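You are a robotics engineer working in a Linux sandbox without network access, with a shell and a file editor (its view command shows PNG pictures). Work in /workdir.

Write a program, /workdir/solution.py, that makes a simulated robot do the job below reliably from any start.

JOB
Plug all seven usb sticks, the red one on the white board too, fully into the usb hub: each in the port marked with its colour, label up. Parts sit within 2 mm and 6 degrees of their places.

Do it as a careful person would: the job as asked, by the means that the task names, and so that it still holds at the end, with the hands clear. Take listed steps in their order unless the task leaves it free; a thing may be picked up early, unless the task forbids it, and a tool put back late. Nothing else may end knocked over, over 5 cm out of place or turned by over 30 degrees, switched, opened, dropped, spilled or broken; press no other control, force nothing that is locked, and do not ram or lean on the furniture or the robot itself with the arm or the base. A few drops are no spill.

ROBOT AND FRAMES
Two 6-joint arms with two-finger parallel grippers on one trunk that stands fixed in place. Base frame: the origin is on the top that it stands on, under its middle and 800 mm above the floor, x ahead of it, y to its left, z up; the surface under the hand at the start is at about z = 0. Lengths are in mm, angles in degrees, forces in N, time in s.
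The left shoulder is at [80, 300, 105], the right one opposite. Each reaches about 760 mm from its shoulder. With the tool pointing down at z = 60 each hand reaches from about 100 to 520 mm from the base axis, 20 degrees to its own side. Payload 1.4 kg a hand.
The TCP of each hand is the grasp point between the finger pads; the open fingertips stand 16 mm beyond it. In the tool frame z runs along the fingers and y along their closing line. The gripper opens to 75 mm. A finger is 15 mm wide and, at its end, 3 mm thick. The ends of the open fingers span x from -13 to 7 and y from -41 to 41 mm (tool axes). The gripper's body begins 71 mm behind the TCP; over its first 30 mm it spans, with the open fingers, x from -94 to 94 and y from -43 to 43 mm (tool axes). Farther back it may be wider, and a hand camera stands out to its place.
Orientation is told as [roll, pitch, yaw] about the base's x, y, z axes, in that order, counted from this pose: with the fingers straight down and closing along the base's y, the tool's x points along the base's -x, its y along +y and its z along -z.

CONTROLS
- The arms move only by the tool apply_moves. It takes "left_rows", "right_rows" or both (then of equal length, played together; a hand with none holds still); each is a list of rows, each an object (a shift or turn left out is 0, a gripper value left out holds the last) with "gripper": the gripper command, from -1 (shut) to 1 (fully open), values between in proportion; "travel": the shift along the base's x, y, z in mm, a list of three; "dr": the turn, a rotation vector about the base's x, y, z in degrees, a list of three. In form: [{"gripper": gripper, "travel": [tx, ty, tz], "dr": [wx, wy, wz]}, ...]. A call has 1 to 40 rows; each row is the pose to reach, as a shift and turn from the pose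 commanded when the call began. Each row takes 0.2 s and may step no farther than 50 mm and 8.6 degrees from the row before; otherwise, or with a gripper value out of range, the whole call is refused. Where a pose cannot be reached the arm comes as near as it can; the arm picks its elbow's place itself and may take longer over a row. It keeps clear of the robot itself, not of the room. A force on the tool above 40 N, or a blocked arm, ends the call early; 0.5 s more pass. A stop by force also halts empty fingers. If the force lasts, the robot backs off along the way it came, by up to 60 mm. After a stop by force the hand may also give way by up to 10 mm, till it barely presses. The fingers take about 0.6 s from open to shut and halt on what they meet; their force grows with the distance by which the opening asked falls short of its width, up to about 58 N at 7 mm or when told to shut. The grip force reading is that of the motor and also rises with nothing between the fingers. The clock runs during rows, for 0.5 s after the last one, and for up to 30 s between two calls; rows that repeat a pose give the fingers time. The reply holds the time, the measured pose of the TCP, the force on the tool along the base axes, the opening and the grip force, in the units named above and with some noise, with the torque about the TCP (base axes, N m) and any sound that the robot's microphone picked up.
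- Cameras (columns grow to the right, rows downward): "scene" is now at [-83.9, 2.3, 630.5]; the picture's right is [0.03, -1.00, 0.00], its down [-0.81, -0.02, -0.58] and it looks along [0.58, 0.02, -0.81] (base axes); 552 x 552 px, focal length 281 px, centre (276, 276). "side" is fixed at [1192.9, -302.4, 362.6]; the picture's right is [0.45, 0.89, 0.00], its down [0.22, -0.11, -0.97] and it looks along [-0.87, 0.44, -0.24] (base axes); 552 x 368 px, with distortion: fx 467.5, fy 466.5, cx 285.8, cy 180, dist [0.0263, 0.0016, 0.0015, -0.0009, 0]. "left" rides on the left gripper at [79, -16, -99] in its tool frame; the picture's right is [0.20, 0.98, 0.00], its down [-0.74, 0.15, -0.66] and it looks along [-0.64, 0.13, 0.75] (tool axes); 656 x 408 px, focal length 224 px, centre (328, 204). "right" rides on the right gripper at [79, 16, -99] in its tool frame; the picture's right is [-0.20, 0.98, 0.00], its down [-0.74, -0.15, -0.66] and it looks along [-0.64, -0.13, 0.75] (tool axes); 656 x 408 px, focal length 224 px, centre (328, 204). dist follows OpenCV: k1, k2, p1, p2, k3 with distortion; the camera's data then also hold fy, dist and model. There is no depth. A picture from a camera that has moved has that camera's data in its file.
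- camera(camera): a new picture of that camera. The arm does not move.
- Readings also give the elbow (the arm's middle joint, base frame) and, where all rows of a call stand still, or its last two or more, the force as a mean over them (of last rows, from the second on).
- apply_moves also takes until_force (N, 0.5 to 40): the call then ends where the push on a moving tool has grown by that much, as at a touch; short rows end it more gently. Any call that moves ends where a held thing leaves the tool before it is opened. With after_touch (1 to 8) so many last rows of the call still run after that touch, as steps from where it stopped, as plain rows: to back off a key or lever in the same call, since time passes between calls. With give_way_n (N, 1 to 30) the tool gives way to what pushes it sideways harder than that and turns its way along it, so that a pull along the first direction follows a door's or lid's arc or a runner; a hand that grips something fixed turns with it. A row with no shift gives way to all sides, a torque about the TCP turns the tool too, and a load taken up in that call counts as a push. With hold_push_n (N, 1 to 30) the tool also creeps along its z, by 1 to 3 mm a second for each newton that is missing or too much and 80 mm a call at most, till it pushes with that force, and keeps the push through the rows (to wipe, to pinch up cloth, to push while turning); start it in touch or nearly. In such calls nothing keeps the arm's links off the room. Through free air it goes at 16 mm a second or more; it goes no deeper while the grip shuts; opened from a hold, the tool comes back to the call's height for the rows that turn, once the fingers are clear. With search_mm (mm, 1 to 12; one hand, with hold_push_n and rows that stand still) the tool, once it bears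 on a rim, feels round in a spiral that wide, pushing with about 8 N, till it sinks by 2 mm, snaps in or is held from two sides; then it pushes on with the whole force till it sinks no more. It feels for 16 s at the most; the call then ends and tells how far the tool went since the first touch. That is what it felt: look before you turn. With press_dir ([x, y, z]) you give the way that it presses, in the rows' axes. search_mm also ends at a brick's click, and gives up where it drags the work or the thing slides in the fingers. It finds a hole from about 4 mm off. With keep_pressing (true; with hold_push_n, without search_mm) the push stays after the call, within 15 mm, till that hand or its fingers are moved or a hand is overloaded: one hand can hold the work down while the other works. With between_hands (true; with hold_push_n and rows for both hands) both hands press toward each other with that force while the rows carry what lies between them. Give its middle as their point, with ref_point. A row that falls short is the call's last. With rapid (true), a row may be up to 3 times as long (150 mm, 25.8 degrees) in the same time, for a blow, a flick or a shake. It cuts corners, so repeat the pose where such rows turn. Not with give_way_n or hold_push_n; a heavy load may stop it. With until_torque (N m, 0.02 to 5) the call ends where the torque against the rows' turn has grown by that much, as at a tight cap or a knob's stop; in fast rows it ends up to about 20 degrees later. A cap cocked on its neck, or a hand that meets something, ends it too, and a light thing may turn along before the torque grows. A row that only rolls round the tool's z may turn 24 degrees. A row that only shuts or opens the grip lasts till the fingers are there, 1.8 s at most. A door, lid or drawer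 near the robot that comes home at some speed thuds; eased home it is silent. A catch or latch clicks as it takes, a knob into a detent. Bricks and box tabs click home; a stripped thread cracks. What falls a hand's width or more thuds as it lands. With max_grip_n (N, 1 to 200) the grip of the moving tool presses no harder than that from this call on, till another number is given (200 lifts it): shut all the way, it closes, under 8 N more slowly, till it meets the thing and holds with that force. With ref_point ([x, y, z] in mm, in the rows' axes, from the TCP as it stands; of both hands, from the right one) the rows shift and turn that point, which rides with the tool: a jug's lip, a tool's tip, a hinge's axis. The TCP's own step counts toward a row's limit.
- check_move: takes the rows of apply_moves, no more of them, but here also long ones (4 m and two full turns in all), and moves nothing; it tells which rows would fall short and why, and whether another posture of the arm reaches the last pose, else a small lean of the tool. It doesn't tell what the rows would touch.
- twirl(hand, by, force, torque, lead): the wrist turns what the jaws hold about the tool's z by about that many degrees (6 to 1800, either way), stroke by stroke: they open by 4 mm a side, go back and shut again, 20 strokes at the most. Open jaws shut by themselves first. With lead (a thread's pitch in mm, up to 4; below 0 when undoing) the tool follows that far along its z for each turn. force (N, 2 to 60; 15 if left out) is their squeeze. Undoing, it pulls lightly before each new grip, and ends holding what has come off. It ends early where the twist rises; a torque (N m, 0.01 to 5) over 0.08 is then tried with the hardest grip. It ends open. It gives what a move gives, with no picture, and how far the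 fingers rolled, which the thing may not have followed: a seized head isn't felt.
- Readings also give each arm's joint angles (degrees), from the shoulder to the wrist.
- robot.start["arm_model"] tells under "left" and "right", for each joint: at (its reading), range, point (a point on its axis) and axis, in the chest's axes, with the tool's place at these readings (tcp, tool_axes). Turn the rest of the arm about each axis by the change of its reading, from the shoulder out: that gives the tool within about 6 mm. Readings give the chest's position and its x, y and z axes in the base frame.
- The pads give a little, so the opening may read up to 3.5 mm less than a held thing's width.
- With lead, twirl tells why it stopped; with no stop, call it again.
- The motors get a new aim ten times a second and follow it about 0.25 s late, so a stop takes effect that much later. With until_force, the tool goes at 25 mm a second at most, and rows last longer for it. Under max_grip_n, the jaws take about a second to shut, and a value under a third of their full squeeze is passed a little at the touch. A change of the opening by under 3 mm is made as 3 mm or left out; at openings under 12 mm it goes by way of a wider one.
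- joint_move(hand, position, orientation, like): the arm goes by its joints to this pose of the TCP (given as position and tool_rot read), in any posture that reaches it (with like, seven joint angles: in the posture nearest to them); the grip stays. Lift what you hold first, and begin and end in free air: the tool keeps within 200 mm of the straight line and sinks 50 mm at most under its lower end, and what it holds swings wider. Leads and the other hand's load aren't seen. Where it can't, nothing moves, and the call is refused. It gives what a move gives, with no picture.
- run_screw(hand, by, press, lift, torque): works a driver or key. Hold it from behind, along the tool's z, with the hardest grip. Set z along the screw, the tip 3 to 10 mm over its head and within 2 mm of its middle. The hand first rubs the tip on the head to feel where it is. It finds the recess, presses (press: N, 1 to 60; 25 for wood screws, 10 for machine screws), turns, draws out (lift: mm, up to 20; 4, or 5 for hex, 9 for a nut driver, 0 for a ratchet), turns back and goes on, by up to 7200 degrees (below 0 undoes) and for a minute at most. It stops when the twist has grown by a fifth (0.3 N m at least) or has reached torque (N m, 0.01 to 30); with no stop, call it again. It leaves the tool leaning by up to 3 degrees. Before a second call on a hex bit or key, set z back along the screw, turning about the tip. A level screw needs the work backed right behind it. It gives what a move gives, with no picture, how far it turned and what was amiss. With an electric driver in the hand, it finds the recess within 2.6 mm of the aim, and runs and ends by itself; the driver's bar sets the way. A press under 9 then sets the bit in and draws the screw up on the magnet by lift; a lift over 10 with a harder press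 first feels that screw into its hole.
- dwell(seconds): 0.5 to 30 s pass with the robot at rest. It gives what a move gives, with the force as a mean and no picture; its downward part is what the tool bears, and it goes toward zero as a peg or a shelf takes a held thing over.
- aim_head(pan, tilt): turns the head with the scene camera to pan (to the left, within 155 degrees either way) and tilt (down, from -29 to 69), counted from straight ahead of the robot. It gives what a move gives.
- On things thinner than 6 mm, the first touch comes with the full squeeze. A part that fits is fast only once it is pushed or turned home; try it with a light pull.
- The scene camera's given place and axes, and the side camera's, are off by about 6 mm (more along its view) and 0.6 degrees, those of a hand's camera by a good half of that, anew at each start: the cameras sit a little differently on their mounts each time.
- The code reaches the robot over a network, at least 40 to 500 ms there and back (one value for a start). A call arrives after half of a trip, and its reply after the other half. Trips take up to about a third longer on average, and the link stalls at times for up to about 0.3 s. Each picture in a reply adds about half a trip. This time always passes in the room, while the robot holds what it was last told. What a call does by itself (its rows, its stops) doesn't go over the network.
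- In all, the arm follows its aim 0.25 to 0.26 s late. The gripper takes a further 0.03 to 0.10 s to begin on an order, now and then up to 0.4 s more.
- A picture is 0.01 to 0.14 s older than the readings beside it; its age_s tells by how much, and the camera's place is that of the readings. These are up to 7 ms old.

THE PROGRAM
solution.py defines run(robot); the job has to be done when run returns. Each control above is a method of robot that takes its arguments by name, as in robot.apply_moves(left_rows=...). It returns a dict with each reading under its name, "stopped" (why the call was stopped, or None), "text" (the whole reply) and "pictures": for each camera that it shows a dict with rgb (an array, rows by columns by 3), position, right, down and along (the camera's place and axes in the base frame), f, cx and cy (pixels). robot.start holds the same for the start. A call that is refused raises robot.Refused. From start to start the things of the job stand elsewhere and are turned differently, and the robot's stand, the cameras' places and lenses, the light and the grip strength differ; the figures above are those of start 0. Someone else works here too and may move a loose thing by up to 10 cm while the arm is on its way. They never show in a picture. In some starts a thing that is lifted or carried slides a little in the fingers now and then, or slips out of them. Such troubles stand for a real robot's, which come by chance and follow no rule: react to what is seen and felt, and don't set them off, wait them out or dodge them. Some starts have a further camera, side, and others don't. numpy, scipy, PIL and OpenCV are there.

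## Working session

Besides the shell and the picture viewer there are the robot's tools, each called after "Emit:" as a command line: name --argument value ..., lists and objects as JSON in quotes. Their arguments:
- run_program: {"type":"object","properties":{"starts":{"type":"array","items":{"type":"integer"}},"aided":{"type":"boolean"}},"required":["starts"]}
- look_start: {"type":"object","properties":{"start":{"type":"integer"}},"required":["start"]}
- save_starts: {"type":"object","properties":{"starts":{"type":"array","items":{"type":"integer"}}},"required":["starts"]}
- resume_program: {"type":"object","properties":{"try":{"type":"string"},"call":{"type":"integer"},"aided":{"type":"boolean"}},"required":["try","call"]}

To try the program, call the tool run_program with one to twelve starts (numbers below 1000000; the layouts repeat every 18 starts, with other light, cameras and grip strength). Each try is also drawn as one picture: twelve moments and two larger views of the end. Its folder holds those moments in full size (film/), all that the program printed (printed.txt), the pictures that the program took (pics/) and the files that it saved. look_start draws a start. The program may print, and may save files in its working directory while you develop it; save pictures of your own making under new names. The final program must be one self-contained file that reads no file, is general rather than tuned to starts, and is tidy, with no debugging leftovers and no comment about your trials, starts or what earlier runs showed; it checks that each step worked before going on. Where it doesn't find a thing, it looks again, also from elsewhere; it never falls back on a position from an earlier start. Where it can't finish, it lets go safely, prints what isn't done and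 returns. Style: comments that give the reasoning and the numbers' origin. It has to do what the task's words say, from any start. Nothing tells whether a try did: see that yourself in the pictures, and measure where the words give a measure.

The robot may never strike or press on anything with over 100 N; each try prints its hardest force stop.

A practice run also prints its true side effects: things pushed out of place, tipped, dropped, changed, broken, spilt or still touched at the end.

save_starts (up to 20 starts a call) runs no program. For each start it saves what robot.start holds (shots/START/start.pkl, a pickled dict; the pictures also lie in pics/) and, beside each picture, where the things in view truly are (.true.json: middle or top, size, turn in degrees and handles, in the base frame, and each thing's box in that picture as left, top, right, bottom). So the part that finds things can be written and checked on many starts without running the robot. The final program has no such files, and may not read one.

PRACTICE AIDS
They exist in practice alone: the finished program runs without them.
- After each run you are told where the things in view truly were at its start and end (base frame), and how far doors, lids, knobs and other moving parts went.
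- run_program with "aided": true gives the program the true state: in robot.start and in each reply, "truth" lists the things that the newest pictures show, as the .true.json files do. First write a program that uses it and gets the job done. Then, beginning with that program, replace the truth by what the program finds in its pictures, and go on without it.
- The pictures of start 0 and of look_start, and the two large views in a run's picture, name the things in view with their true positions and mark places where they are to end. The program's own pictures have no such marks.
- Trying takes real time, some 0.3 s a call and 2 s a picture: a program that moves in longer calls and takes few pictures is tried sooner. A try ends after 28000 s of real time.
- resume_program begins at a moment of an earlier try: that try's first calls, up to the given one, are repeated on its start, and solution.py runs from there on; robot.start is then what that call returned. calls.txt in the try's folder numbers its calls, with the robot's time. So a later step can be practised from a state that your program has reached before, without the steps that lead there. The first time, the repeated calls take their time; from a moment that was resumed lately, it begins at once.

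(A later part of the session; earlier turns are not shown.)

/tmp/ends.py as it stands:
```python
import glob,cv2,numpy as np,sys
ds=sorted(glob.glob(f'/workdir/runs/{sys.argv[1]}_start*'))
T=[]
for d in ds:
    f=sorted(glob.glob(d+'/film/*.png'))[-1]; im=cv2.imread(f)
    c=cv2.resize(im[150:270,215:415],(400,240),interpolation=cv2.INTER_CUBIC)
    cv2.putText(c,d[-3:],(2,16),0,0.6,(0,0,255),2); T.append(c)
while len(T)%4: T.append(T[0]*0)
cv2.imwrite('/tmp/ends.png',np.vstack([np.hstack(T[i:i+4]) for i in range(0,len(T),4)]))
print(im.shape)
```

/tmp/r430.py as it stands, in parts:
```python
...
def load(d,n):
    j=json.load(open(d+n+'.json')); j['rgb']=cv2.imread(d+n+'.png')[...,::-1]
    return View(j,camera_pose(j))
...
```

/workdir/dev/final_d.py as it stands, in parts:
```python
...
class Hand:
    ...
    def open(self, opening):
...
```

```bash
cd /workdir; d=runs/041_start625; python3 - <<'E'
import cv2,numpy as np
d='/workdir/runs/041_start625/pics/'
ims=[]
for n in ('227','237','240','252','259','262'):
    im=cv2.imread(d+n+'_left.png'); c=cv2.resize(im[30:300,160:500],None,fx=1.5,fy=1.5,interpolation=cv2.INTER_CUBIC); cv2.putText(c,n,(4,20),0,0.7,(0,0,255),2); ims.append(c)
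cv2.imwrite('/tmp/w.png',np.vstack([np.hstack(ims[:3]),np.hstack(ims[3:])]))
E
cat $d/pics/259_left.json; sed -n '/^class StickDrawing/,/^def spot_sticks/p' dev/p3.py; sed -n '/^class View/,/^def cut/p' dev/p2.py
```

```text
{"position": [27.1, 160.4, 111.6], "right": [-0.2635, 0.9341, 0.241], "down": [0.5853, -0.0438, 0.8096], "along": [0.7669, 0.3544, -0.5351], "f": 224.2, "cx": 328.0, "cy": 204.0, "age_s": 0.128}class StickDrawing:
    """How much of each pixel the parts of a stick cover, for its pose T in the camera's frame."""

    def __init__(self, T, rays, kind, blur):
        side = np.sign(inv(T)[1, 3])
        T = on_edge(T, -90 * side) if ON_EDGE in kind else T
        self.level = on_plane(T, rays, 2, 0)
        self.rise = on_plane(T, rays, 2, 1) - self.level
        self.colour = colour = kind.split()[0]
        top, low = BODY_HALF_HEIGHT, PLUG_HALF_HEIGHT
        top_edge, plug_top = self.body_edge(top), self.plug_edge(low)
        upper = np.minimum(top_edge, self.body_edge(low))
        plug = np.minimum(plug_top, np.minimum(self.plug_edge(0), self.plug_edge(-low)))
        if ON_EDGE in kind:
            # From straight above, only the narrow sides of body and plug are left to see.
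            for y in (8, 0):
                x, _, z = np.moveaxis(on_plane(T, rays, 1, -side * y), -1, 0)
                upper = np.minimum(upper, rounded_box(x + BODY_LENGTH / 2 - y / 4, z, BODY_LENGTH / 2 - y / 4, top, 2))
                plug = np.minimum(plug, rounded_box(x - PLUG_LENGTH / 2, z, PLUG_LENGTH / 2, low, 0.3))
        whole = np.minimum(upper, np.minimum(self.body_edge(-0.6), self.body_edge(-3.3)))
        self.outline = np.minimum(whole, plug)
        # The body's upper half hides the plug, and the plug hides the body's lower half.
        upper, plug = cover(upper, blur), cover(plug, blur)
        self.plug, self.plug_top = plug * (1 - upper), cover(plug_top, blur) * (1 - upper)
        self.body = upper + (cover(whole, blur) - upper) * (1 - plug)
        self.ground = 1 - self.body - self.plug
        self.top = cover(top_edge + 0.1, blur)
        # The picture's blur in mm, along and across the stick.
        self.smear = [blur * np.median(np.hypot(*np.gradient(c[::2, ::2]))) / 2 for c in self.at(0)]
        x, y = self.at(low)
        self.windows = self.spot(x - 7.4, np.abs(y) - 3.0, 0.85, 0.93) * (1 - upper)
        self.x, self.y = x, y = self.at(top)
        self.hole = self.spot(x + 39.35, y - (-3.0 if UNDERSIDE in kind else 3.0), 1.0, 1.0)
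        self.unknown, self.text = np.zeros(x.shape, bool), np.zeros(x.shape)
        if UNDERSIDE in kind:
            self.label = self.windows = np.zeros(x.shape)
            return
        if colour == "red":
            # Its label is a blank pad, 1.1 mm thick.
            pad = [rounded_box(a + 8.1, b, 7.75, 6.9, 1.0) for a, b in ((x, y), self.at(top + 1.1))]
            self.label = cover(np.minimum(*pad), blur)
            return
        self.label = cover(rounded_box(x - LABEL_X, y, 13.3, 6.8, 1.2), blur)
        self.text = 0.4 * self.spot(x - LABEL_X, y, 9.7, 2.6)
        if colour != "white":
            self.unknown = rounded_box(x - LABEL_X, y, 11.5, 4.8, 2.0) < 0
        elif np.mean(self.smear) < 1.3:
            self.text = 0.85 * self.lettering()

    def at(self, z):
        return np.moveaxis((self.level + self.rise * z)[..., :2], -1, 0)

    def body_edge(self, z):
        x, y = self.at(z)
        half = BODY_LENGTH / 2
        return rounded_box(x + half, y, half, BODY_HALF_WIDTH, np.where(x < -half, 7.8, 2.4))

    def plug_edge(self, z):
        x, y = self.at(z)
        return rounded_box(x - PLUG_LENGTH / 2 + 1, y, PLUG_LENGTH / 2 + 1, PLUG_HALF_WIDTH, 0.3)

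    def spot(self, x, y, half_x, half_y):
        """A rectangle that may be smaller than the blur."""
        return band(x, half_x, self.smear[0]) * band(y, half_y, self.smear[1])

    def lettering(self):
        smear = np.mean(self.smear)
        near = rounded_box(self.x - LABEL_X, self.y, 10.5, 2.7, 0) < 3 * smear
        points = np.c_[self.x[near], self.y[near]][:, None] - STROKES[:, 0]
        way = STROKES[:, 1] - STROKES[:, 0]
        share = np.clip((points * way).sum(-1) / (way ** 2).sum(-1), 0, 1)
        ink = np.zeros(near.shape)
        ink[near] = band(np.linalg.norm(points - share[..., None] * way, axis=-1).min(1), 0.45, smear)
        return ink

    def layers(self):
        """The stick's parts, with shading that changes round its sides and on the ground by them."""
        u, v = (self.x - STICK_MIDDLE) / 30, self.y / 15
        sides = self.body - self.top
        shadow = self.ground * np.exp(-np.maximum(self.outline, 0) / 2)
        return np.stack([self.top, self.top * u, self.label, self.text, self.hole, self.plug, self.plug_top,
                         self.windows, *(part * k for part in (sides, shadow) for k in (1, u, v))], -1)

    def template(self, sigma):
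        """The stick's usual contrast on a grey ground (a label's brightness is 1), and weights.

        The metal plug may mirror a lamp or the dark room, so it counts for little.
        """
        tint = np.array(TINT[self.colour])
        shadow = 0.3 * np.exp(-np.maximum(self.outline, 0) / 2.5)
        image = (0.6 * self.body + 0.4 * self.top - 0.7 * self.hole)[..., None] * tint
        image += self.label[..., None] * (paper_of(self.colour) - tint)
        greys = 0.85 * self.ground * (1 - shadow) - self.text + 0.6 * self.plug - 0.5 * self.windows
        weights = (self.outline < 4) * np.where(self.at(0)[0] < -0.5, 1, 0.15 if self.colour == "white" else 1)
        return (contrast(170 * np.maximum(image + greys[..., None], 0), np.ones(weights.shape), sigma),
                weights.astype(np.float32))


def spot_sticks(view, kind, centre, reach):
class View:
    """A picture, the pose of its camera and the pixels that the gripper covers."""

    def __init__(self, picture, pose):
        self.rgb = np.asarray(picture["rgb"], np.float32)
        self.f = picture["f"]
        self.centre = np.array([picture["cx"], picture["cy"]]) - 0.5
        self.pose = pose
        self.hidden = np.zeros(self.rgb.shape[:2], np.uint8)

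    def project(self, T, points):
        """Pixels of points in a frame whose pose in the camera's frame is T."""
        q = carry(T, points)
        return q[..., :2] / np.maximum(q[..., 2:], 5.0) * self.f + self.centre

    def pixels(self, points):
        return self.project(inv(self.pose), points)

    def rays(self, box):
        u, v = np.meshgrid(np.arange(box[0], box[2]), np.arange(box[1], box[3]))
        return np.stack([(u - self.centre[0]) / self.f, (v - self.centre[1]) / self.f,
                         np.ones(u.shape)], -1)

    def box_round(self, uv, margin=0):
        """The box round some pixels, cut to the picture, or None if little of it is left."""
        low = np.maximum(np.floor(uv.min(0)) - margin, 0).astype(int)
        high = np.minimum(np.ceil(uv.max(0)) + margin + 1, self.hidden.shape[::-1]).astype(int)
        return (*low, *high) if (high - low).min() > 4 else None

    def hide(self, T, corners, margin):
        """Marks the pixels of a convex body, as far as it is in front of the camera."""
        corners = np.asarray(corners, float)
        points = np.linspace(corners[:, None], corners, 12).reshape(-1, 3)
        points = points[carry(T, points)[:, 2] > 5]
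        if len(points):
            hull = cv2.convexHull(np.round(self.project(T, points)).astype(np.int32))
            cv2.fillConvexPoly(self.hidden, hull, 1)
            cv2.polylines(self.hidden, [hull], True, 1, 2 * margin)

    def without(self, bodies, margin):
        """The view with some bodies hidden, each given by its corners in the base frame."""
        view = copy.copy(self)
        view.hidden = self.hidden.copy()
        for corners in bodies:
            view.hide(inv(self.pose), corners, margin)
        return view

    def flatten(self, z, x_range, y_range, step):
        """The picture laid onto a level plane (rows along x), and where that is valid."""
        x, y = np.meshgrid(np.arange(*x_range, step), np.arange(*y_range, step), indexing="ij")
        uv = self.pixels(np.stack([x, y, np.full(x.shape, z)], -1)).astype(np.float32)
        image = cv2.remap(self.rgb, uv, None, cv2.INTER_LINEAR, borderMode=cv2.BORDER_REPLICATE)
        return image, cv2.remap(1 - self.hidden, uv, None, cv2.INTER_NEAREST) > 0


def cut(image, box):
```

View /tmp/w.png

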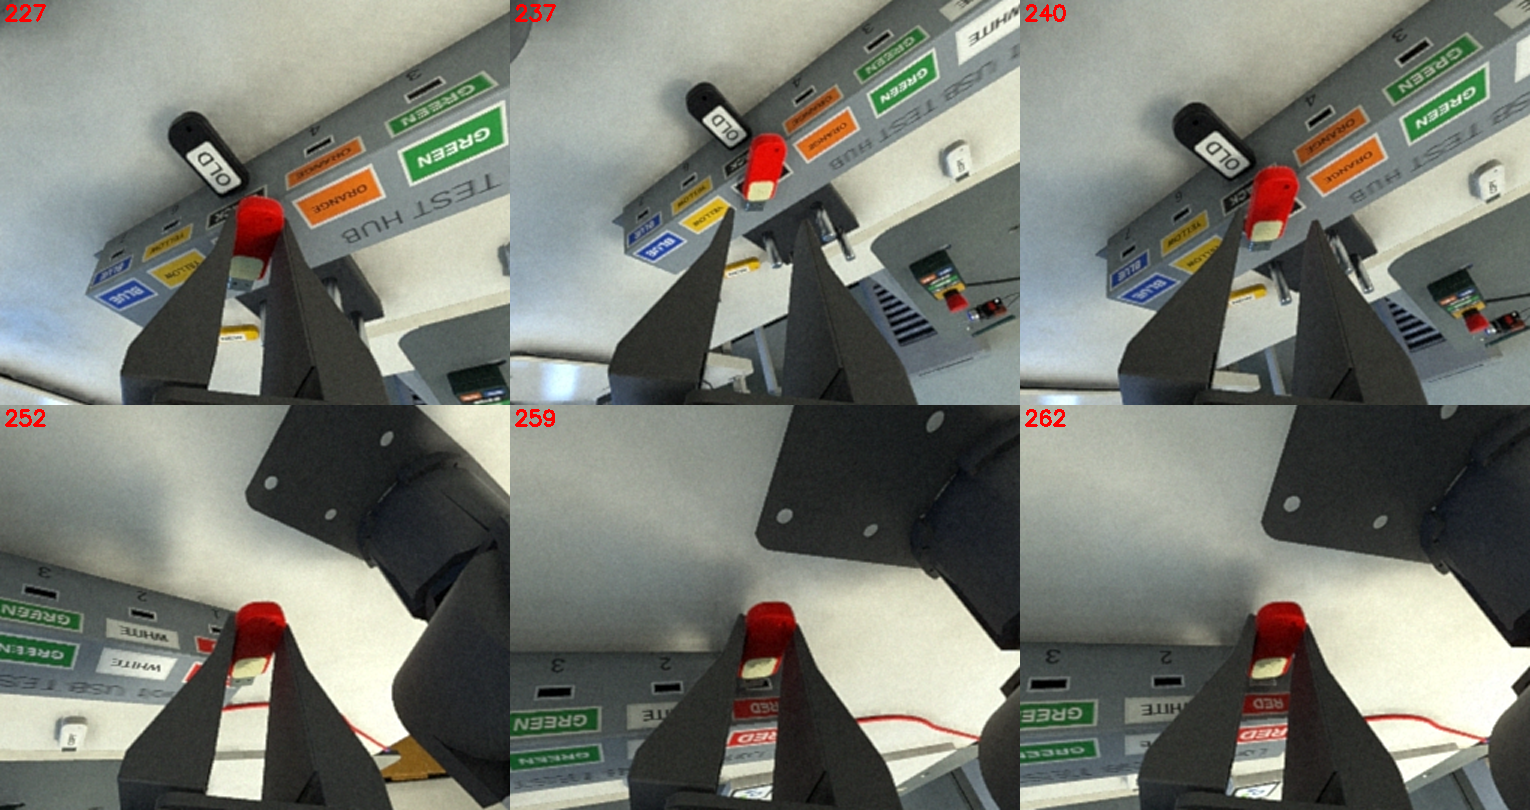

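```bash
cd /workdir; python3 - <<'E'
import cv2,numpy as np,json
d='/workdir/runs/041_start625/pics/'
ims=[]
for n in ('277','280','290','296','299','307'):
    im=cv2.imread(d+n+'_left.png'); c=cv2.resize(im[60:260,210:450],None,fx=2,fy=2,interpolation=cv2.INTER_CUBIC); cv2.putText(c,n,(4,20),0,0.7,(0,0,255),2); ims.append(c)
    print(n,json.load(open(d+n+'_left.json'))['position'])
cv2.imwrite('/tmp/w.png',np.vstack([np.hstack(ims[:3]),np.hstack(ims[3:])]))
E
```

```text
277 [221.7, 144.5, 176.3]
280 [226.7, 142.3, 128.9]
290 [220.4, 141.2, 175.0]
296 [132.2, 102.0, 171.4]
299 [141.8, 101.2, 124.6]
307 [136.0, 101.4, 171.0]
```

View /tmp/w.png

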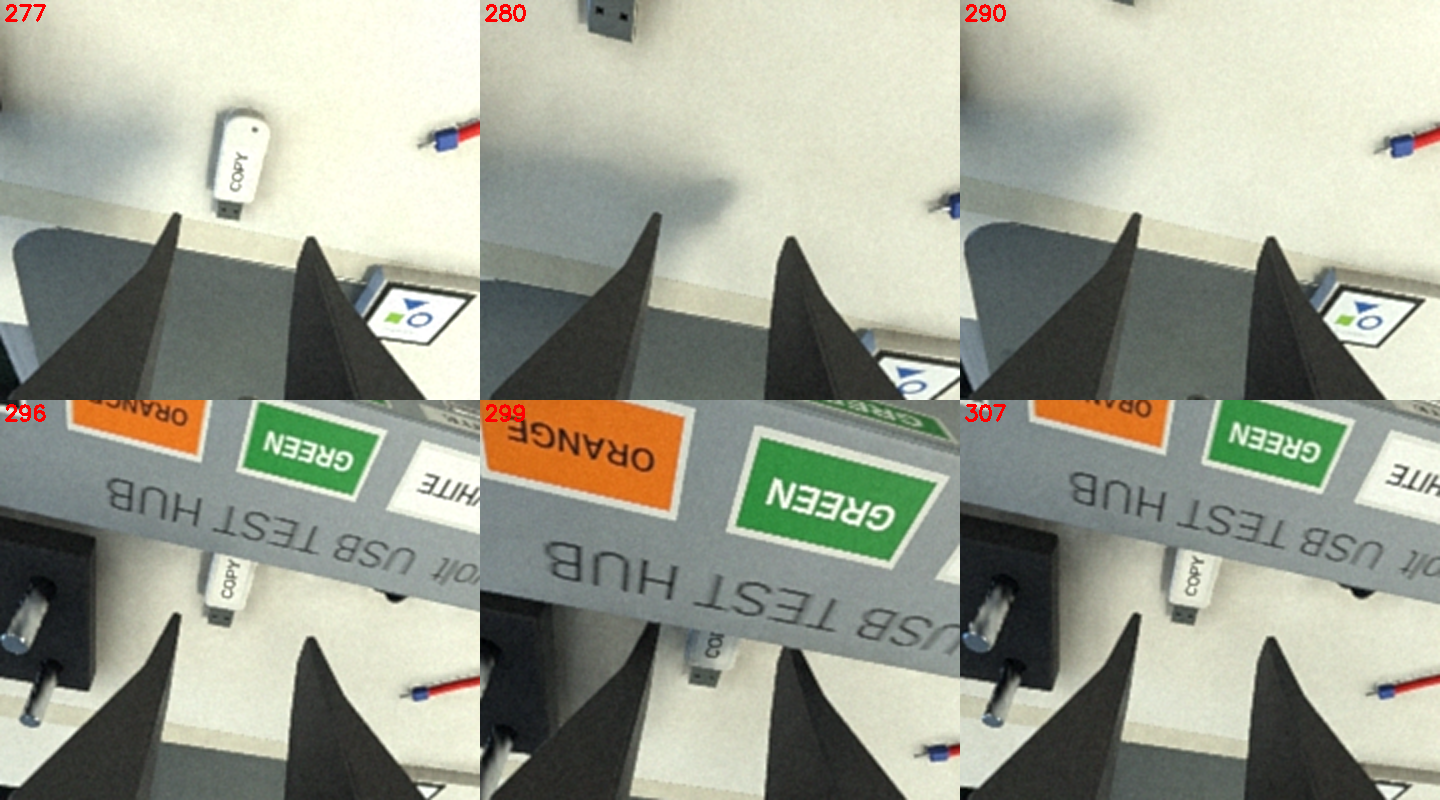

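```bash
cd /workdir; grep -n "Moved" dev/p*.py; grep -n "def sight_costs" -A48 dev/p*.py; grep -n "def carry_on" -A60 dev/p6.py
```

```text
dev/p6.py:17:class Moved(Trouble):
dev/p6.py:232:            raise Moved("it is no longer under the hand")
dev/p6.py:559:            if not isinstance(trouble, Moved):
dev/p5.py:190:    def sight_costs(self, S, grips=GRIPS):
dev/p5.py-191-        """The row of costs for the hub hiding a stick from the camera of a hand that comes down to it."""
dev/p5.py-192-        cameras = np.array([(back(S @ grip.pose, 50) @ hand.mount)[:3, 3] for hand in self.hub.hands for grip in grips])
dev/p5.py-193-        T, half, _ = self.hub_block
dev/p5.py-194-        lines = carry(inv(T), np.linspace(carry(S, STICK_AXIS)[:, None], cameras, 25))
dev/p5.py-195-        return 1.5 * (np.abs(lines) < half).all(-1).any(0).mean(0)
dev/p5.py-196-
dev/p5.py-197-    def stroke_costs(self, sticks, others):
dev/p5.py-198-        """Rows of costs for the far end of the stroke, in the grips that turn a stick over."""
dev/p5.py-199-        rows = np.zeros((len(sticks), len(self.ways)))
dev/p5.py-200-        # Fingers that shut across the hub's top would grip the hub instead of the stick.
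dev/p5.py-201-        across = (sticks[:, 2, 3] > 35) & (np.abs(sticks[:, :3, 0] @ self.hub.pose[:3, 0]) > 0.6)
dev/p5.py-202-        for k, grip in enumerate(GRIPS):
dev/p5.py-203-            if grip.use == "turn":
dev/p5.py-204-                ends = sticks @ grip.stroke
dev/p5.py-205-                rows[:, k::len(GRIPS)] = self.reach_costs(ends, [grip]) + self.room_costs(ends, others, [grip])
dev/p5.py-206-                rows[across, k::len(GRIPS)] = np.inf
dev/p5.py-207-        return rows
dev/p5.py-208-
dev/p5.py-209-    def source(self, S, others):
dev/p5.py-210-        """The name of the place where a stick lies, and its row of costs."""
dev/p5.py-211-        for k, place in enumerate(self.places):
dev/p5.py-212-            if np.linalg.norm(middle_of(place) - middle_of(S)) < 6 and abs(wrap(heading(place) - heading(S))) < 8:
dev/p5.py-213-                return k, self.costs[k]
dev/p5.py-214-        level = above_table(S)
dev/p5.py-215-        row = (self.reach_costs(S[None]) + self.room_costs(level[None], others))[0] + self.sight_costs(level)
dev/p5.py-216-        # Wide open fingers may meet something unknown; rolled ones would meet what the stick lies on.
dev/p5.py-217-        return place_name(S), row + [np.inf if grip.roll else 2.0 * grip.endwise for _, grip in self.ways]
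dev/p5.py-218-
dev/p5.py-219-    def port_costs(self, seat, others, again=False):
dev/p5.py-220-        """The row of costs at a port. A first push may end with the fingers on the hub, if the stick is half in."""
dev/p5.py-221-        home, half = self.room_costs(np.array([seat, on_axis(seat, 6.5)]), others, ported=True)
dev/p5.py-222-        row = self.reach_costs(seat[None])[0] + (3 * home if again else np.minimum(home, half + 0.7))
dev/p5.py-223-        return row + self.only(lambda grip: not grip.endwise and grip.pose[0, 0] < 0)
dev/p5.py-224-
dev/p5.py-225-    def way_to_port(self, colour, others, depth):
dev/p5.py-226-        """The best hand and grip for a stick that is part way in its port."""
dev/p5.py-227-        seat = self.hub.pose @ self.hub.port(colour)
dev/p5.py-228-        row = self.port_costs(seat, others, True) + self.doubt_costs((colour, "again"), self.ways)
dev/p5.py-229-        for way in np.argsort(row)[:np.isfinite(row).sum()]:
dev/p5.py-230-            hand, grip = self.ways[way]
dev/p5.py-231-            if self.in_reach(hand, grip, [on_axis(seat, depth - 1), on_axis(seat, PLUG_LENGTH + 3)], PUSH):
dev/p5.py-232-                return hand, grip
dev/p5.py-233-        raise Trouble("no hand gets to the port")
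dev/p5.py-234-
dev/p5.py-235-    def doubt(self, place, hand, grip, cost=1.5):
dev/p5.py-236-        """Makes a way of holding less likely to be chosen again at a place."""
dev/p5.py-237-        self.doubts[place, hand, grip] = self.doubts.get((place, hand, grip), 0) + cost
dev/p5.py-238-
539:    def carry_on(self, colour):
540-        """One carry of a stick toward its port."""
541-        hand, grip, start, place, pose = self.approach(colour)
542-        note(colour, hand.side, grip.name, "to", place, quiet=True)  # DEV
543-        try:
544-            if place == "aside":
545-                self.drag(hand, colour, grip, pose)
546-                return
547-            self.pick_up(hand, colour, grip)
548-            if place == colour:
549-                port = self.enter(hand, colour, grip)
550-                self.push_home(hand, colour, grip, port, (PUSH / 2,) if grip.part_way else (PUSH, PUSH + 2))
551-                self.check_port(hand, colour)
552-            elif place == "over":
553-                self.turn_over(hand, colour, grip)
554-            else:
555-                self.put_down(hand, colour, grip, pose)
556-        except Trouble as trouble:
557-            note("!!", colour, hand.side, grip.name, place, str(trouble)[:110])  # DEV
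558-            report(colour, trouble)
559-            if not isinstance(trouble, Moved):
560-                self.planner.doubt(start if hand.held is None else place, hand, grip, 0.6)
561-            self.recover(hand, colour, grip)
562-
563-    def plug(self, colour):
564-        """Takes one step after the other till the stick is seen to be home. Without trouble, three are enough."""
565-        for _ in range(20):
566-            if self.seated(colour):
567-                return
568-            try:
569-                if colour in self.depths:
570-                    self.push_again(colour)
571-                elif colour in self.sticks or self.search(colour):
572-                    self.carry_on(colour)
573-                else:
574-                    return
575-            except Lost as trouble:
576-                note("!! lost", colour, trouble)  # DEV
577-                report(colour, trouble)
578-                S = self.sticks.pop(colour, frame())
579-                if S[2, 3] > 35 and colour not in self.strays:
580-                    self.strays[colour] = self.sticks[colour] = S
581-                    self.doubt_side(colour)
582-            except Trouble as trouble:
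583-                note("!! trouble", colour, str(trouble)[:110])  # DEV
584-                report(colour, trouble)
585-                self.empty_hands()
586-
587-    def run(self):
588-        self.measure_hub()
589-        self.survey()
590-        for colour in COLOURS:
591-            if self.leads_for(colour):
592-                self.sticks[colour] = self.leads[colour].pop(0)
593-
594-        def under_ports(colour):
595-            x, y, _ = carry(inv(self.hub.pose), middle_of(self.sticks.get(colour, frame((1000, 0, 0)))))
596-            return -120 < x < 0 and abs(y) < HUB_SIZE[1] / 2 + 40
597-
598-        # Sticks that lie in front of the hub go first, before plugged ones stand out over them.
599-        for colour in sorted(self.hub.order, key=under_ports, reverse=True):
```

```bash
cd /workdir; cat /tmp/arc.py; cat dev/ed.py; cat dev/lib.py; wc -l solution.py; python3 /tmp/ends.py 041
```

```text
exec(open('/workdir/dev/lib.py').read())
class R: start=pickle.load(open('/workdir/shots/1/start.pkl','rb'))
hands=[Hand(R,s) for s in ('left','right')]; hands[0].partner,hands[1].partner=hands[::-1]
Hand.reaches=lambda self,p: np.ones(len(p),bool)
h=hands[0]
G={g.name:g for g in GRIPS}
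for (fx,fy),colour,name,y in (((210,180),'red',(0,6,-33.5,-1),-135),((210,180),'red',(0,0,-38.5,-1),-105),((210,180),'white',(0,-14,24),-135),((210,130),'red',(0,-14,24),-135),((210,130),'red',(0,-7,16),-45),((160,80),'red',(0,-21,24,8),-45),((160,80),'red',(0,-14,24,11),15)):
    hub=HubSurvey(hands,frame((fx,fy,0)),list(COLOURS)); g=G[name]
    block=hub.pose @ frame((HUB_SIZE[0] / 2, 0, 0)), (HUB_SIZE[0] / 2, HUB_SIZE[1] / 2, HUB_SIZE[2]), 0
    yaw=45 if g.roll<0 else -45
    S=hub.pose@frame((0,y-10*np.sign(yaw),ON_HUB),yaw=yaw)@frame((27,0,0))
    h.aim=h.joints_for(raised(S@g.pose,15))[0]; h.held=inv(g.pose); h.known_way=None
    T=raised(g.at_port(hub.pose@hub.port(colour),-7),40)@g.pose
    over,down=h.route(T); P=h.true_pose(np.vstack([over,down]))
    print((fx,fy),colour,name,len(over),len(down))
    print('  stick',np.array([middle_of(p@h.held) for p in P])[::2].round().astype(int).tolist())
    print('  hubroom',clearance(P,hand_points(20),[block]).round().astype(int)[::2].tolist())
    print('  camr',np.linalg.norm((P@h.mount)[:,:2,3]-h.chain.foot,axis=1).round().astype(int)[::2].tolist())
    print('  maxstep',np.abs(np.diff(over,axis=0)).max(0).round())
import re
def sub(path, old, new, count=1):
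    path=path if '/' in path else f'/workdir/dev/{path}.py'
    s=open(path).read()
    assert s.count(old)>=1, (path, old[:60])
    assert count!=1 or s.count(old)==1, ('many', path, old[:60])
    open(path,'w').write(s.replace(old,new))
def between(path, first, last, new):
    path=path if '/' in path else f'/workdir/dev/{path}.py'
    s=open(path).read()
    assert s.count(first)==1,(path,first,s.count(first))
    a=s.index(first); b=s.index(last,a) if last else len(s)
    open(path,'w').write(s[:a]+new+s[b:])
import os;os.environ.setdefault('OPENBLAS_NUM_THREADS','1')
import pickle,sys,json,glob,time
for _p in sorted(glob.glob('/workdir/dev/p[0-9].py')):exec(compile(open(_p).read(),_p,'exec'))
np.set_printoptions(suppress=True,linewidth=190)
def rpy(T):return Rotation.from_matrix(T[:3,:3]).as_euler('xyz',degrees=True)
def show(T):return np.r_[T[:3,3],rpy(T)].round(1)
def note(*a,quiet=False):
    if "blocked" not in a[0]:print(*a)
def keep(*a,**k):pass
exec(open('/workdir/dev/ov.py').read())
2136 solution.py
(400, 640, 3)
```

```bash
cd /workdir; sed -n 1,275p dev/p6.py
```

```text
# ---------------------------------------------------------------------------- the job

# Where a hand looks out over its half of the table: bearing, radius and turn as in Hand.at_station.
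LOOKOUTS = ((10, 400, 10), (0, 260, -100), (-20, 300, 10), (-40, 260, -90), (-60, 300, 10))
# A plug slides in freely for 5 mm and resists from there on. In a picture, one that is home shows
# 12.3 mm deep, give or take 0.4, and one that is 2 mm short shows 10.3.
SEATED = 11.2
UP = np.array([0.0, 0.0, 1.0])


class Lost(Trouble):
    """A stick is not where it was thought to be."""


class Moved(Trouble):
    """A stick was moved while the hand came down to it."""


def report(colour, trouble):
    print(f"The {colour} stick needs another go: {trouble}")


def lying(S):
    return stick_at(middle_of(S), heading(S))


def recognise(view, S, kind, turn, least):
    """The pose of a stick that lies at the height of S, within 13 pixels and turn degrees of it, or None."""
    guesses = [inv(view.pose) @ stick_at(middle_of(S), heading(S) + k * turn) for k in (-1, 0, 1)]
    score, T = max((match_stick(view, T, kind, 13, True) for T in guesses), key=lambda match: match[0])
    fit = fit_stick(view, T, kind, at_known_distance(T, (5, 5, 5, 0.7, 0.7, 4))) if score > least else None
    keep("inspect", view, colour=kind, S=S, fit=fit)  # DEV
    note("  inspect", kind, round(score, 2), fit and (round(fit[2], 2), offset(inv(S) @ view.pose @ fit[0]).round(1)), quiet=True)  # DEV
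    if fit is None:
        return None
    found = lying(view.pose @ fit[0])
    return along_sight(found, view.pose[:3, 3], UP, S[2, 3] - found[2, 3])


def overexposed(view, T):
    """Whether most of the top of the stick at T is as bright as the camera can tell."""
    top = [(x, y, BODY_HALF_HEIGHT) for x in range(-36, -3, 4) for y in (-6, 0, 6)]
    uv = view.project(T, top).astype(np.float32)
    return np.median(cv2.remap(view.rgb, uv[None], None, cv2.INTER_NEAREST).mean(-1)) > 249


def confirm(view, S, kind, score):
    """The exact pose of something that looks like a stick by the given score, or None if it is none."""
    fit = fit_stick(view, inv(view.pose) @ S, kind, within((8, 8, 1 if S[2, 3] > 35 else 4, 1, 1, 6)))
    note("  spot", kind, round(score, 2), middle_of(S).round(), round(heading(S)), fit and (round(fit[1], 2), round(fit[2], 2), colour_of(view, fit[0], kind), round(match_stick(view, fit[0], kind, 2, True)[0], 2)), quiet=True)  # DEV
    if fit is None or colour_of(view, fit[0], kind) != kind:
        return None
    close = match_stick(view, fit[0], kind, 2, True)[0]
    if kind.startswith("white"):
        # Shadows and the hub's labels can look like this stick, but they lack its dark marks.
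        sure = fit[1] > 0.35 and close > 0.5 and (kind == "white" or fit[1] < 1.5 and fit[2] < 0.6)
        if kind == "white" and overexposed(view, fit[0]):
            # Glare leaves as little as a tenth of the thin lettering, so the outline has to fit well instead.
            sure = sure or fit[1] > 0.08 and close > 0.3 and fit[2] < 0.55
    elif kind in COLOURS:
        sure = fit[2] < 0.65 and (score > 0.62 or close > 0.7)
    else:
        sure = fit[2] < 0.85 and max(score, close) > 0.62
    return lying(view.pose @ fit[0]) if sure else None


def tip_in(port, S):
    """Where the tip of the plug is in a port's frame."""
    return (inv(port) @ S @ PLUG_TIP)[:3, 3]


def pitched(S, x, pitch):
    """A stick's pose, pitched about the point x of its axis."""
    return S @ frame((x, 0, 0), pitch=pitch) @ frame((-x, 0, 0))


class Job:
    def __init__(self, robot):
        self.robot = robot
        self.hands = [Hand(robot, side) for side in ("left", "right")]
        self.hands[0].partner, self.hands[1].partner = self.hands[::-1]
        # sticks holds the poses as far as known; depths holds those sticks that were let go in their ports.
        self.sticks, self.depths, self.leads, self.views = {}, {}, {}, []
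        # Where a stick got lost from sight on the hub's top, that place counts as taken.
        self.strays = {}
        self.surveys, self.searches = 0, dict.fromkeys(COLOURS, 0)
        # What each stick may look like, the likeliest kind first, and where the label of one on its edge faces.
        self.kinds, self.label_sides = {colour: [colour] for colour in COLOURS}, {}

    def scene(self):
        picture = self.robot.camera(camera="scene")["pictures"]["scene"]
        return View(picture, camera_pose(picture))

    def others(self, colour):
        return [S for name, S in (*self.sticks.items(), *self.strays.items()) if name != colour]

    def doubt_side(self, colour):
        """After a fall or a push, a stick may lie any way up."""
        self.kinds[colour] = [colour + face + stand for stand in ("", ON_EDGE) for face in ("", UNDERSIDE)]
        self.label_sides[colour] = np.zeros(3)

    def goal(self, colour):
        kind = self.kinds[colour][0]
        return "flat" if ON_EDGE in kind else "over" if UNDERSIDE in kind else colour

    def seated(self, colour):
        return self.depths.get(colour, 0) > SEATED

    def measure_hub(self):
        found = find_hub(self.scene())
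        for pan, tilt in ((0, 55), (20, 50), (-20, 50), (0, 68)):
            if found is None:
                for hand in self.hands:
                    hand.park()
                self.robot.aim_head(pan=pan, tilt=tilt)
                found = find_hub(self.scene())
        if found is None:
            raise Trouble("the hub was not found")
        self.hub = HubSurvey(self.hands, *found)
        for hand in self.hands:
            if not (self.hub.calibrate(hand) or self.hub.calibrate(hand)):
                raise Trouble(f"the {hand.side} hand's camera does not make out the hub")
        self.planner = Planner(self.hub)

    # ------------------------------------------------------------------------ finding sticks

    def survey(self):
        """Pictures of the whole table, each time from somewhat different places."""
        shift = (0, 9, -9)[self.surveys % 3]
        self.surveys += 1
        for hand in self.hands:
            hand.park()
        self.views, self.leads = [self.scene()], {}
        for hand in self.hands:
            for bearing, radius, turn in LOOKOUTS:
                with contextlib.suppress(Trouble):
                    # Nearly shut fingers hide least.
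                    hand.travel(hand.at_station(bearing + shift, radius + shift, 135, -5, turn), 20)
                    self.views.append(hand.look())
            hand.park()
        for view in self.views: keep("survey", view)  # DEV

    def plugged_corners(self):
        return [carry(self.sticks[colour], stick_corners(1.5)) for colour in self.depths]

    def past_hub(self, view):
        """A view for things on the table, which the hub and the sticks in it may partly hide."""
        return view.without([self.hub.corners, *self.plugged_corners()], 1)

    def leads_for(self, colour):
        """The places where the survey shows something like this stick, likeliest first."""
        if colour not in self.leads:
            found = []
            for view, kind in itertools.product(self.views, self.kinds[colour]):
                camera, low, likes = view.pose[:3, 3], self.past_hub(view), []
                for x, y in (*itertools.product((130, 370, 610), (-330, -90, 150, 390)), (820, 350)):
                    # The white board, 13 mm thick, lies far out on the left.
                    centre = np.array([x, y, 17 if x > 500 and y > 0 else 4])
                    # Beyond 5.5 mm a pixel a stick is only a speck.
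                    if np.sum((camera - centre) ** 2) / (view.f * camera[2]) < 5.5:
                        likes += find_sticks(low, kind, centre, 125)
                # Later on a stick may also have fallen onto the hub.
                for y in (-85, 85) * (self.surveys > 1):
                    on_top = find_sticks(view, kind, carry(self.hub.pose, (25, y, ON_HUB)), 90)
                    likes += [(score, S) for score, S in on_top if score > 0.66 and self.hub.is_under(S)]
                # Without its label the white stick is like many a patch of light.
                found += [(score - 0.2 * kind.startswith("white "), S) for score, S in likes]
            groups = []
            for score, S in sorted(found, key=lambda entry: -entry[0]):
                group = next((g for g in groups if np.linalg.norm(middle_of(g[1]) - middle_of(S)) < 35), None)
                if group is None:
                    groups.append(group := [0.0, S])
                group[0] += max(0.0, score - 0.4) ** 2
            groups.sort(key=lambda g: -g[0])
            self.leads[colour] = [S for weight, S in groups[:3] if weight > max(0.03, 0.25 * groups[0][0])]
            note("leads", colour, [(round(w, 2), *middle_of(S)[:2].round().tolist(), round(heading(S))) for w, S in groups[:3]], quiet=True)  # DEV
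        return self.leads[colour]

    def search(self, colour):
        """Takes the next place to look for a stick, if there is any even after three more surveys."""
        while not self.leads_for(colour) and self.searches[colour] < 3:
            self.searches[colour] += 1
            if self.searches[colour] > 1:
                self.doubt_side(colour)
            self.survey()
        if self.leads[colour]:
            self.sticks[colour] = self.leads[colour].pop(0)
        return colour in self.sticks

    def spot(self, hand, colour):
        """Finds a stick from 70 mm above where it should be; it may have been moved by 100 mm."""
        view, middle = hand.look(), middle_of(self.sticks[colour])
        keep("spot", view, colour=self.kinds[colour][0], S=self.sticks[colour])  # DEV
        kinds = self.kinds[colour]
        if middle[2] > 35 and (kinds[0] == colour or len(kinds) == 1):
            # Among the hub's labels only the pattern on a stick's own top is sure to stand out.
            found = recognise(view, self.sticks[colour], kinds[0], 8, 0.48)
            if found is not None:
                del kinds[1:]
                return found
        low = self.past_hub(view)
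        likes = [(score, S, kind) for kind in kinds
                 for score, S in (*find_sticks(low, kind, (*middle[:2], middle[2] if middle[2] < 35 else 4), 125),
                                  *find_sticks(view, kind, (*middle[:2], ON_HUB), 125))
                 if score > 0.52 and (S[2, 3] < 35 or self.hub.is_under(S))]
        # The white stick's lettering is a surer sign than its outline. A stick on the table can be taken for
        # one on the hub, so the level counts too.
        likes.sort(key=lambda like: 0.15 * (abs(like[1][2, 3] - middle[2]) > 20) - like[0] - (like[2] == "white"))
        for score, S, kind in likes:
            found = confirm(low if S[2, 3] < 35 else view, S, kind, score)
            if found is not None:
                self.kinds[colour] = [kind] + [other for other in kinds if colour != kind != other]
                if ON_EDGE in kind:
                    # The farther to its side the camera is, the surer it tells the two faces apart.
                    aside = carry(inv(found), view.pose[:3, 3])[1] * found[:3, 1]
                    self.label_sides[colour] += -aside if UNDERSIDE in kind else aside
                return found
        raise Lost("it is not where it seemed to be")

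    def inspect(self, hand, colour):
        """The pose of the stick that lies just below the fingertips, and the camera's place."""
        view, S = hand.look(), self.sticks[colour]
        camera = view.pose[:3, 3]
        if S[2, 3] > 35:
            S = along_sight(S, camera, UP, ON_HUB - S[2, 3])
        else:
            view = self.past_hub(view)
        found = recognise(view, S, self.kinds[colour][0], 4, 0.38)
        if found is None:
            raise Moved("it is no longer under the hand")
        return found, camera

    def see_hub(self, view, S):
        """The hub's pose as it shows behind a stick at S. Between the two, the arm's errors cancel."""
        view = view.without([carry(S, stick_corners(1.5)), *self.plugged_corners()], 2)
        seen = fit_hub(view, inv(view.pose) @ self.hub.pose, self.hub.marks, 16)
        note("    hub", seen and (round(seen[2], 1), (carry(view.pose @ seen[0] @ inv(self.hub.pose), S[:3, 3]) - S[:3, 3]).round(1), turn_of(view.pose @ seen[0] @ inv(self.hub.pose)).round(1)), quiet=True)  # DEV
        return self.hub.pose if seen is None else view.pose @ seen[0]

    def see_load(self, hand, colour, grip):
        """Checks that the stick is still held and measures how. Returns the view and the hub's pose."""
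        # In a rolled grip the fingers come 0.1 mm closer for each degree that the stick rolls on.
        if not (hand.width - 0.65 if grip.roll else grip.widths[0]) < hand.opening < grip.widths[1]:
            raise Trouble("the stick has slipped")
        view, S, kind = hand.look(), hand.pose @ hand.held, self.kinds[colour][0]
        prior = inv(view.pose) @ S
        # The pads keep the stick from rolling, but in a rolled grip it tips by a few degrees as it is lifted.
        fit = fit_stick(view, prior, kind, at_known_distance(prior, (2, 1.5, 2, 0.1, 4 if grip.roll else 1, 1.5)))
        # A stick that slides in the fingers also turns between the pads. That is believed if it fits clearly better.
        guesses = [pitched(prior, grip.pose[0, 3], pitch) for pitch in (0, -12, 12)]
        score, T = max((match_stick(view, T, kind, 12, True) for T in guesses), key=lambda match: match[0])
        slid = None  # DEV
        if score > 0.45 and np.abs(gap(T, prior)).max() > 1.5:
            slid = fit_stick(view, T, kind, at_known_distance(prior, (5, 2, 5, 0.1, 8, 2)), prior)
            if slid is not None and slid[2] < (0.75 if fit is None else fit[2] - 0.05):
                fit = slid
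        keep("load", view, colour=kind, S=S, fit=fit, held=hand.held)  # DEV
        note("  load", colour, round(score, 2), slid and (round(slid[2], 2), fit is slid), fit and (round(fit[2], 2), offset(inv(prior) @ fit[0]).round(1)), quiet=fit is None or fit is not slid)  # DEV
        if fit is not None:
            hand.held = inv(hand.pose) @ view.pose @ fit[0]
        return view, self.see_hub(view, hand.pose @ hand.held)

    def see_depth(self, view, port, colour):
        """How deep a stick is in its port, or None if it is not there."""
        port = inv(view.pose) @ port
        # A plug that is only part way in may hang.
        guesses = [pitched(on_axis(port, depth), PLUG_LENGTH - depth, pitch) for depth in (4, 7, 10, 13)
                   for pitch in ((0,) if depth > 10 else (0, -8, -16))]
        matches = [match_stick(view, T, colour, 2, True) for T in guesses]
        best = int(np.argmax([score for score, _ in matches]))
        fit = fit_stick(view, matches[best][1], colour, within((3, 0.4, 0.3, 1, 1.5, 1)), guesses[best])
        keep("depth", view, colour=colour, S=view.pose @ guesses[best], fit=fit)  # DEV
        note("  depth", colour, round(matches[best][0], 2), best, fit and (round(fit[2], 2), offset(inv(port) @ fit[0] @ PLUG_TIP).round(1)), quiet=True)  # DEV
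```

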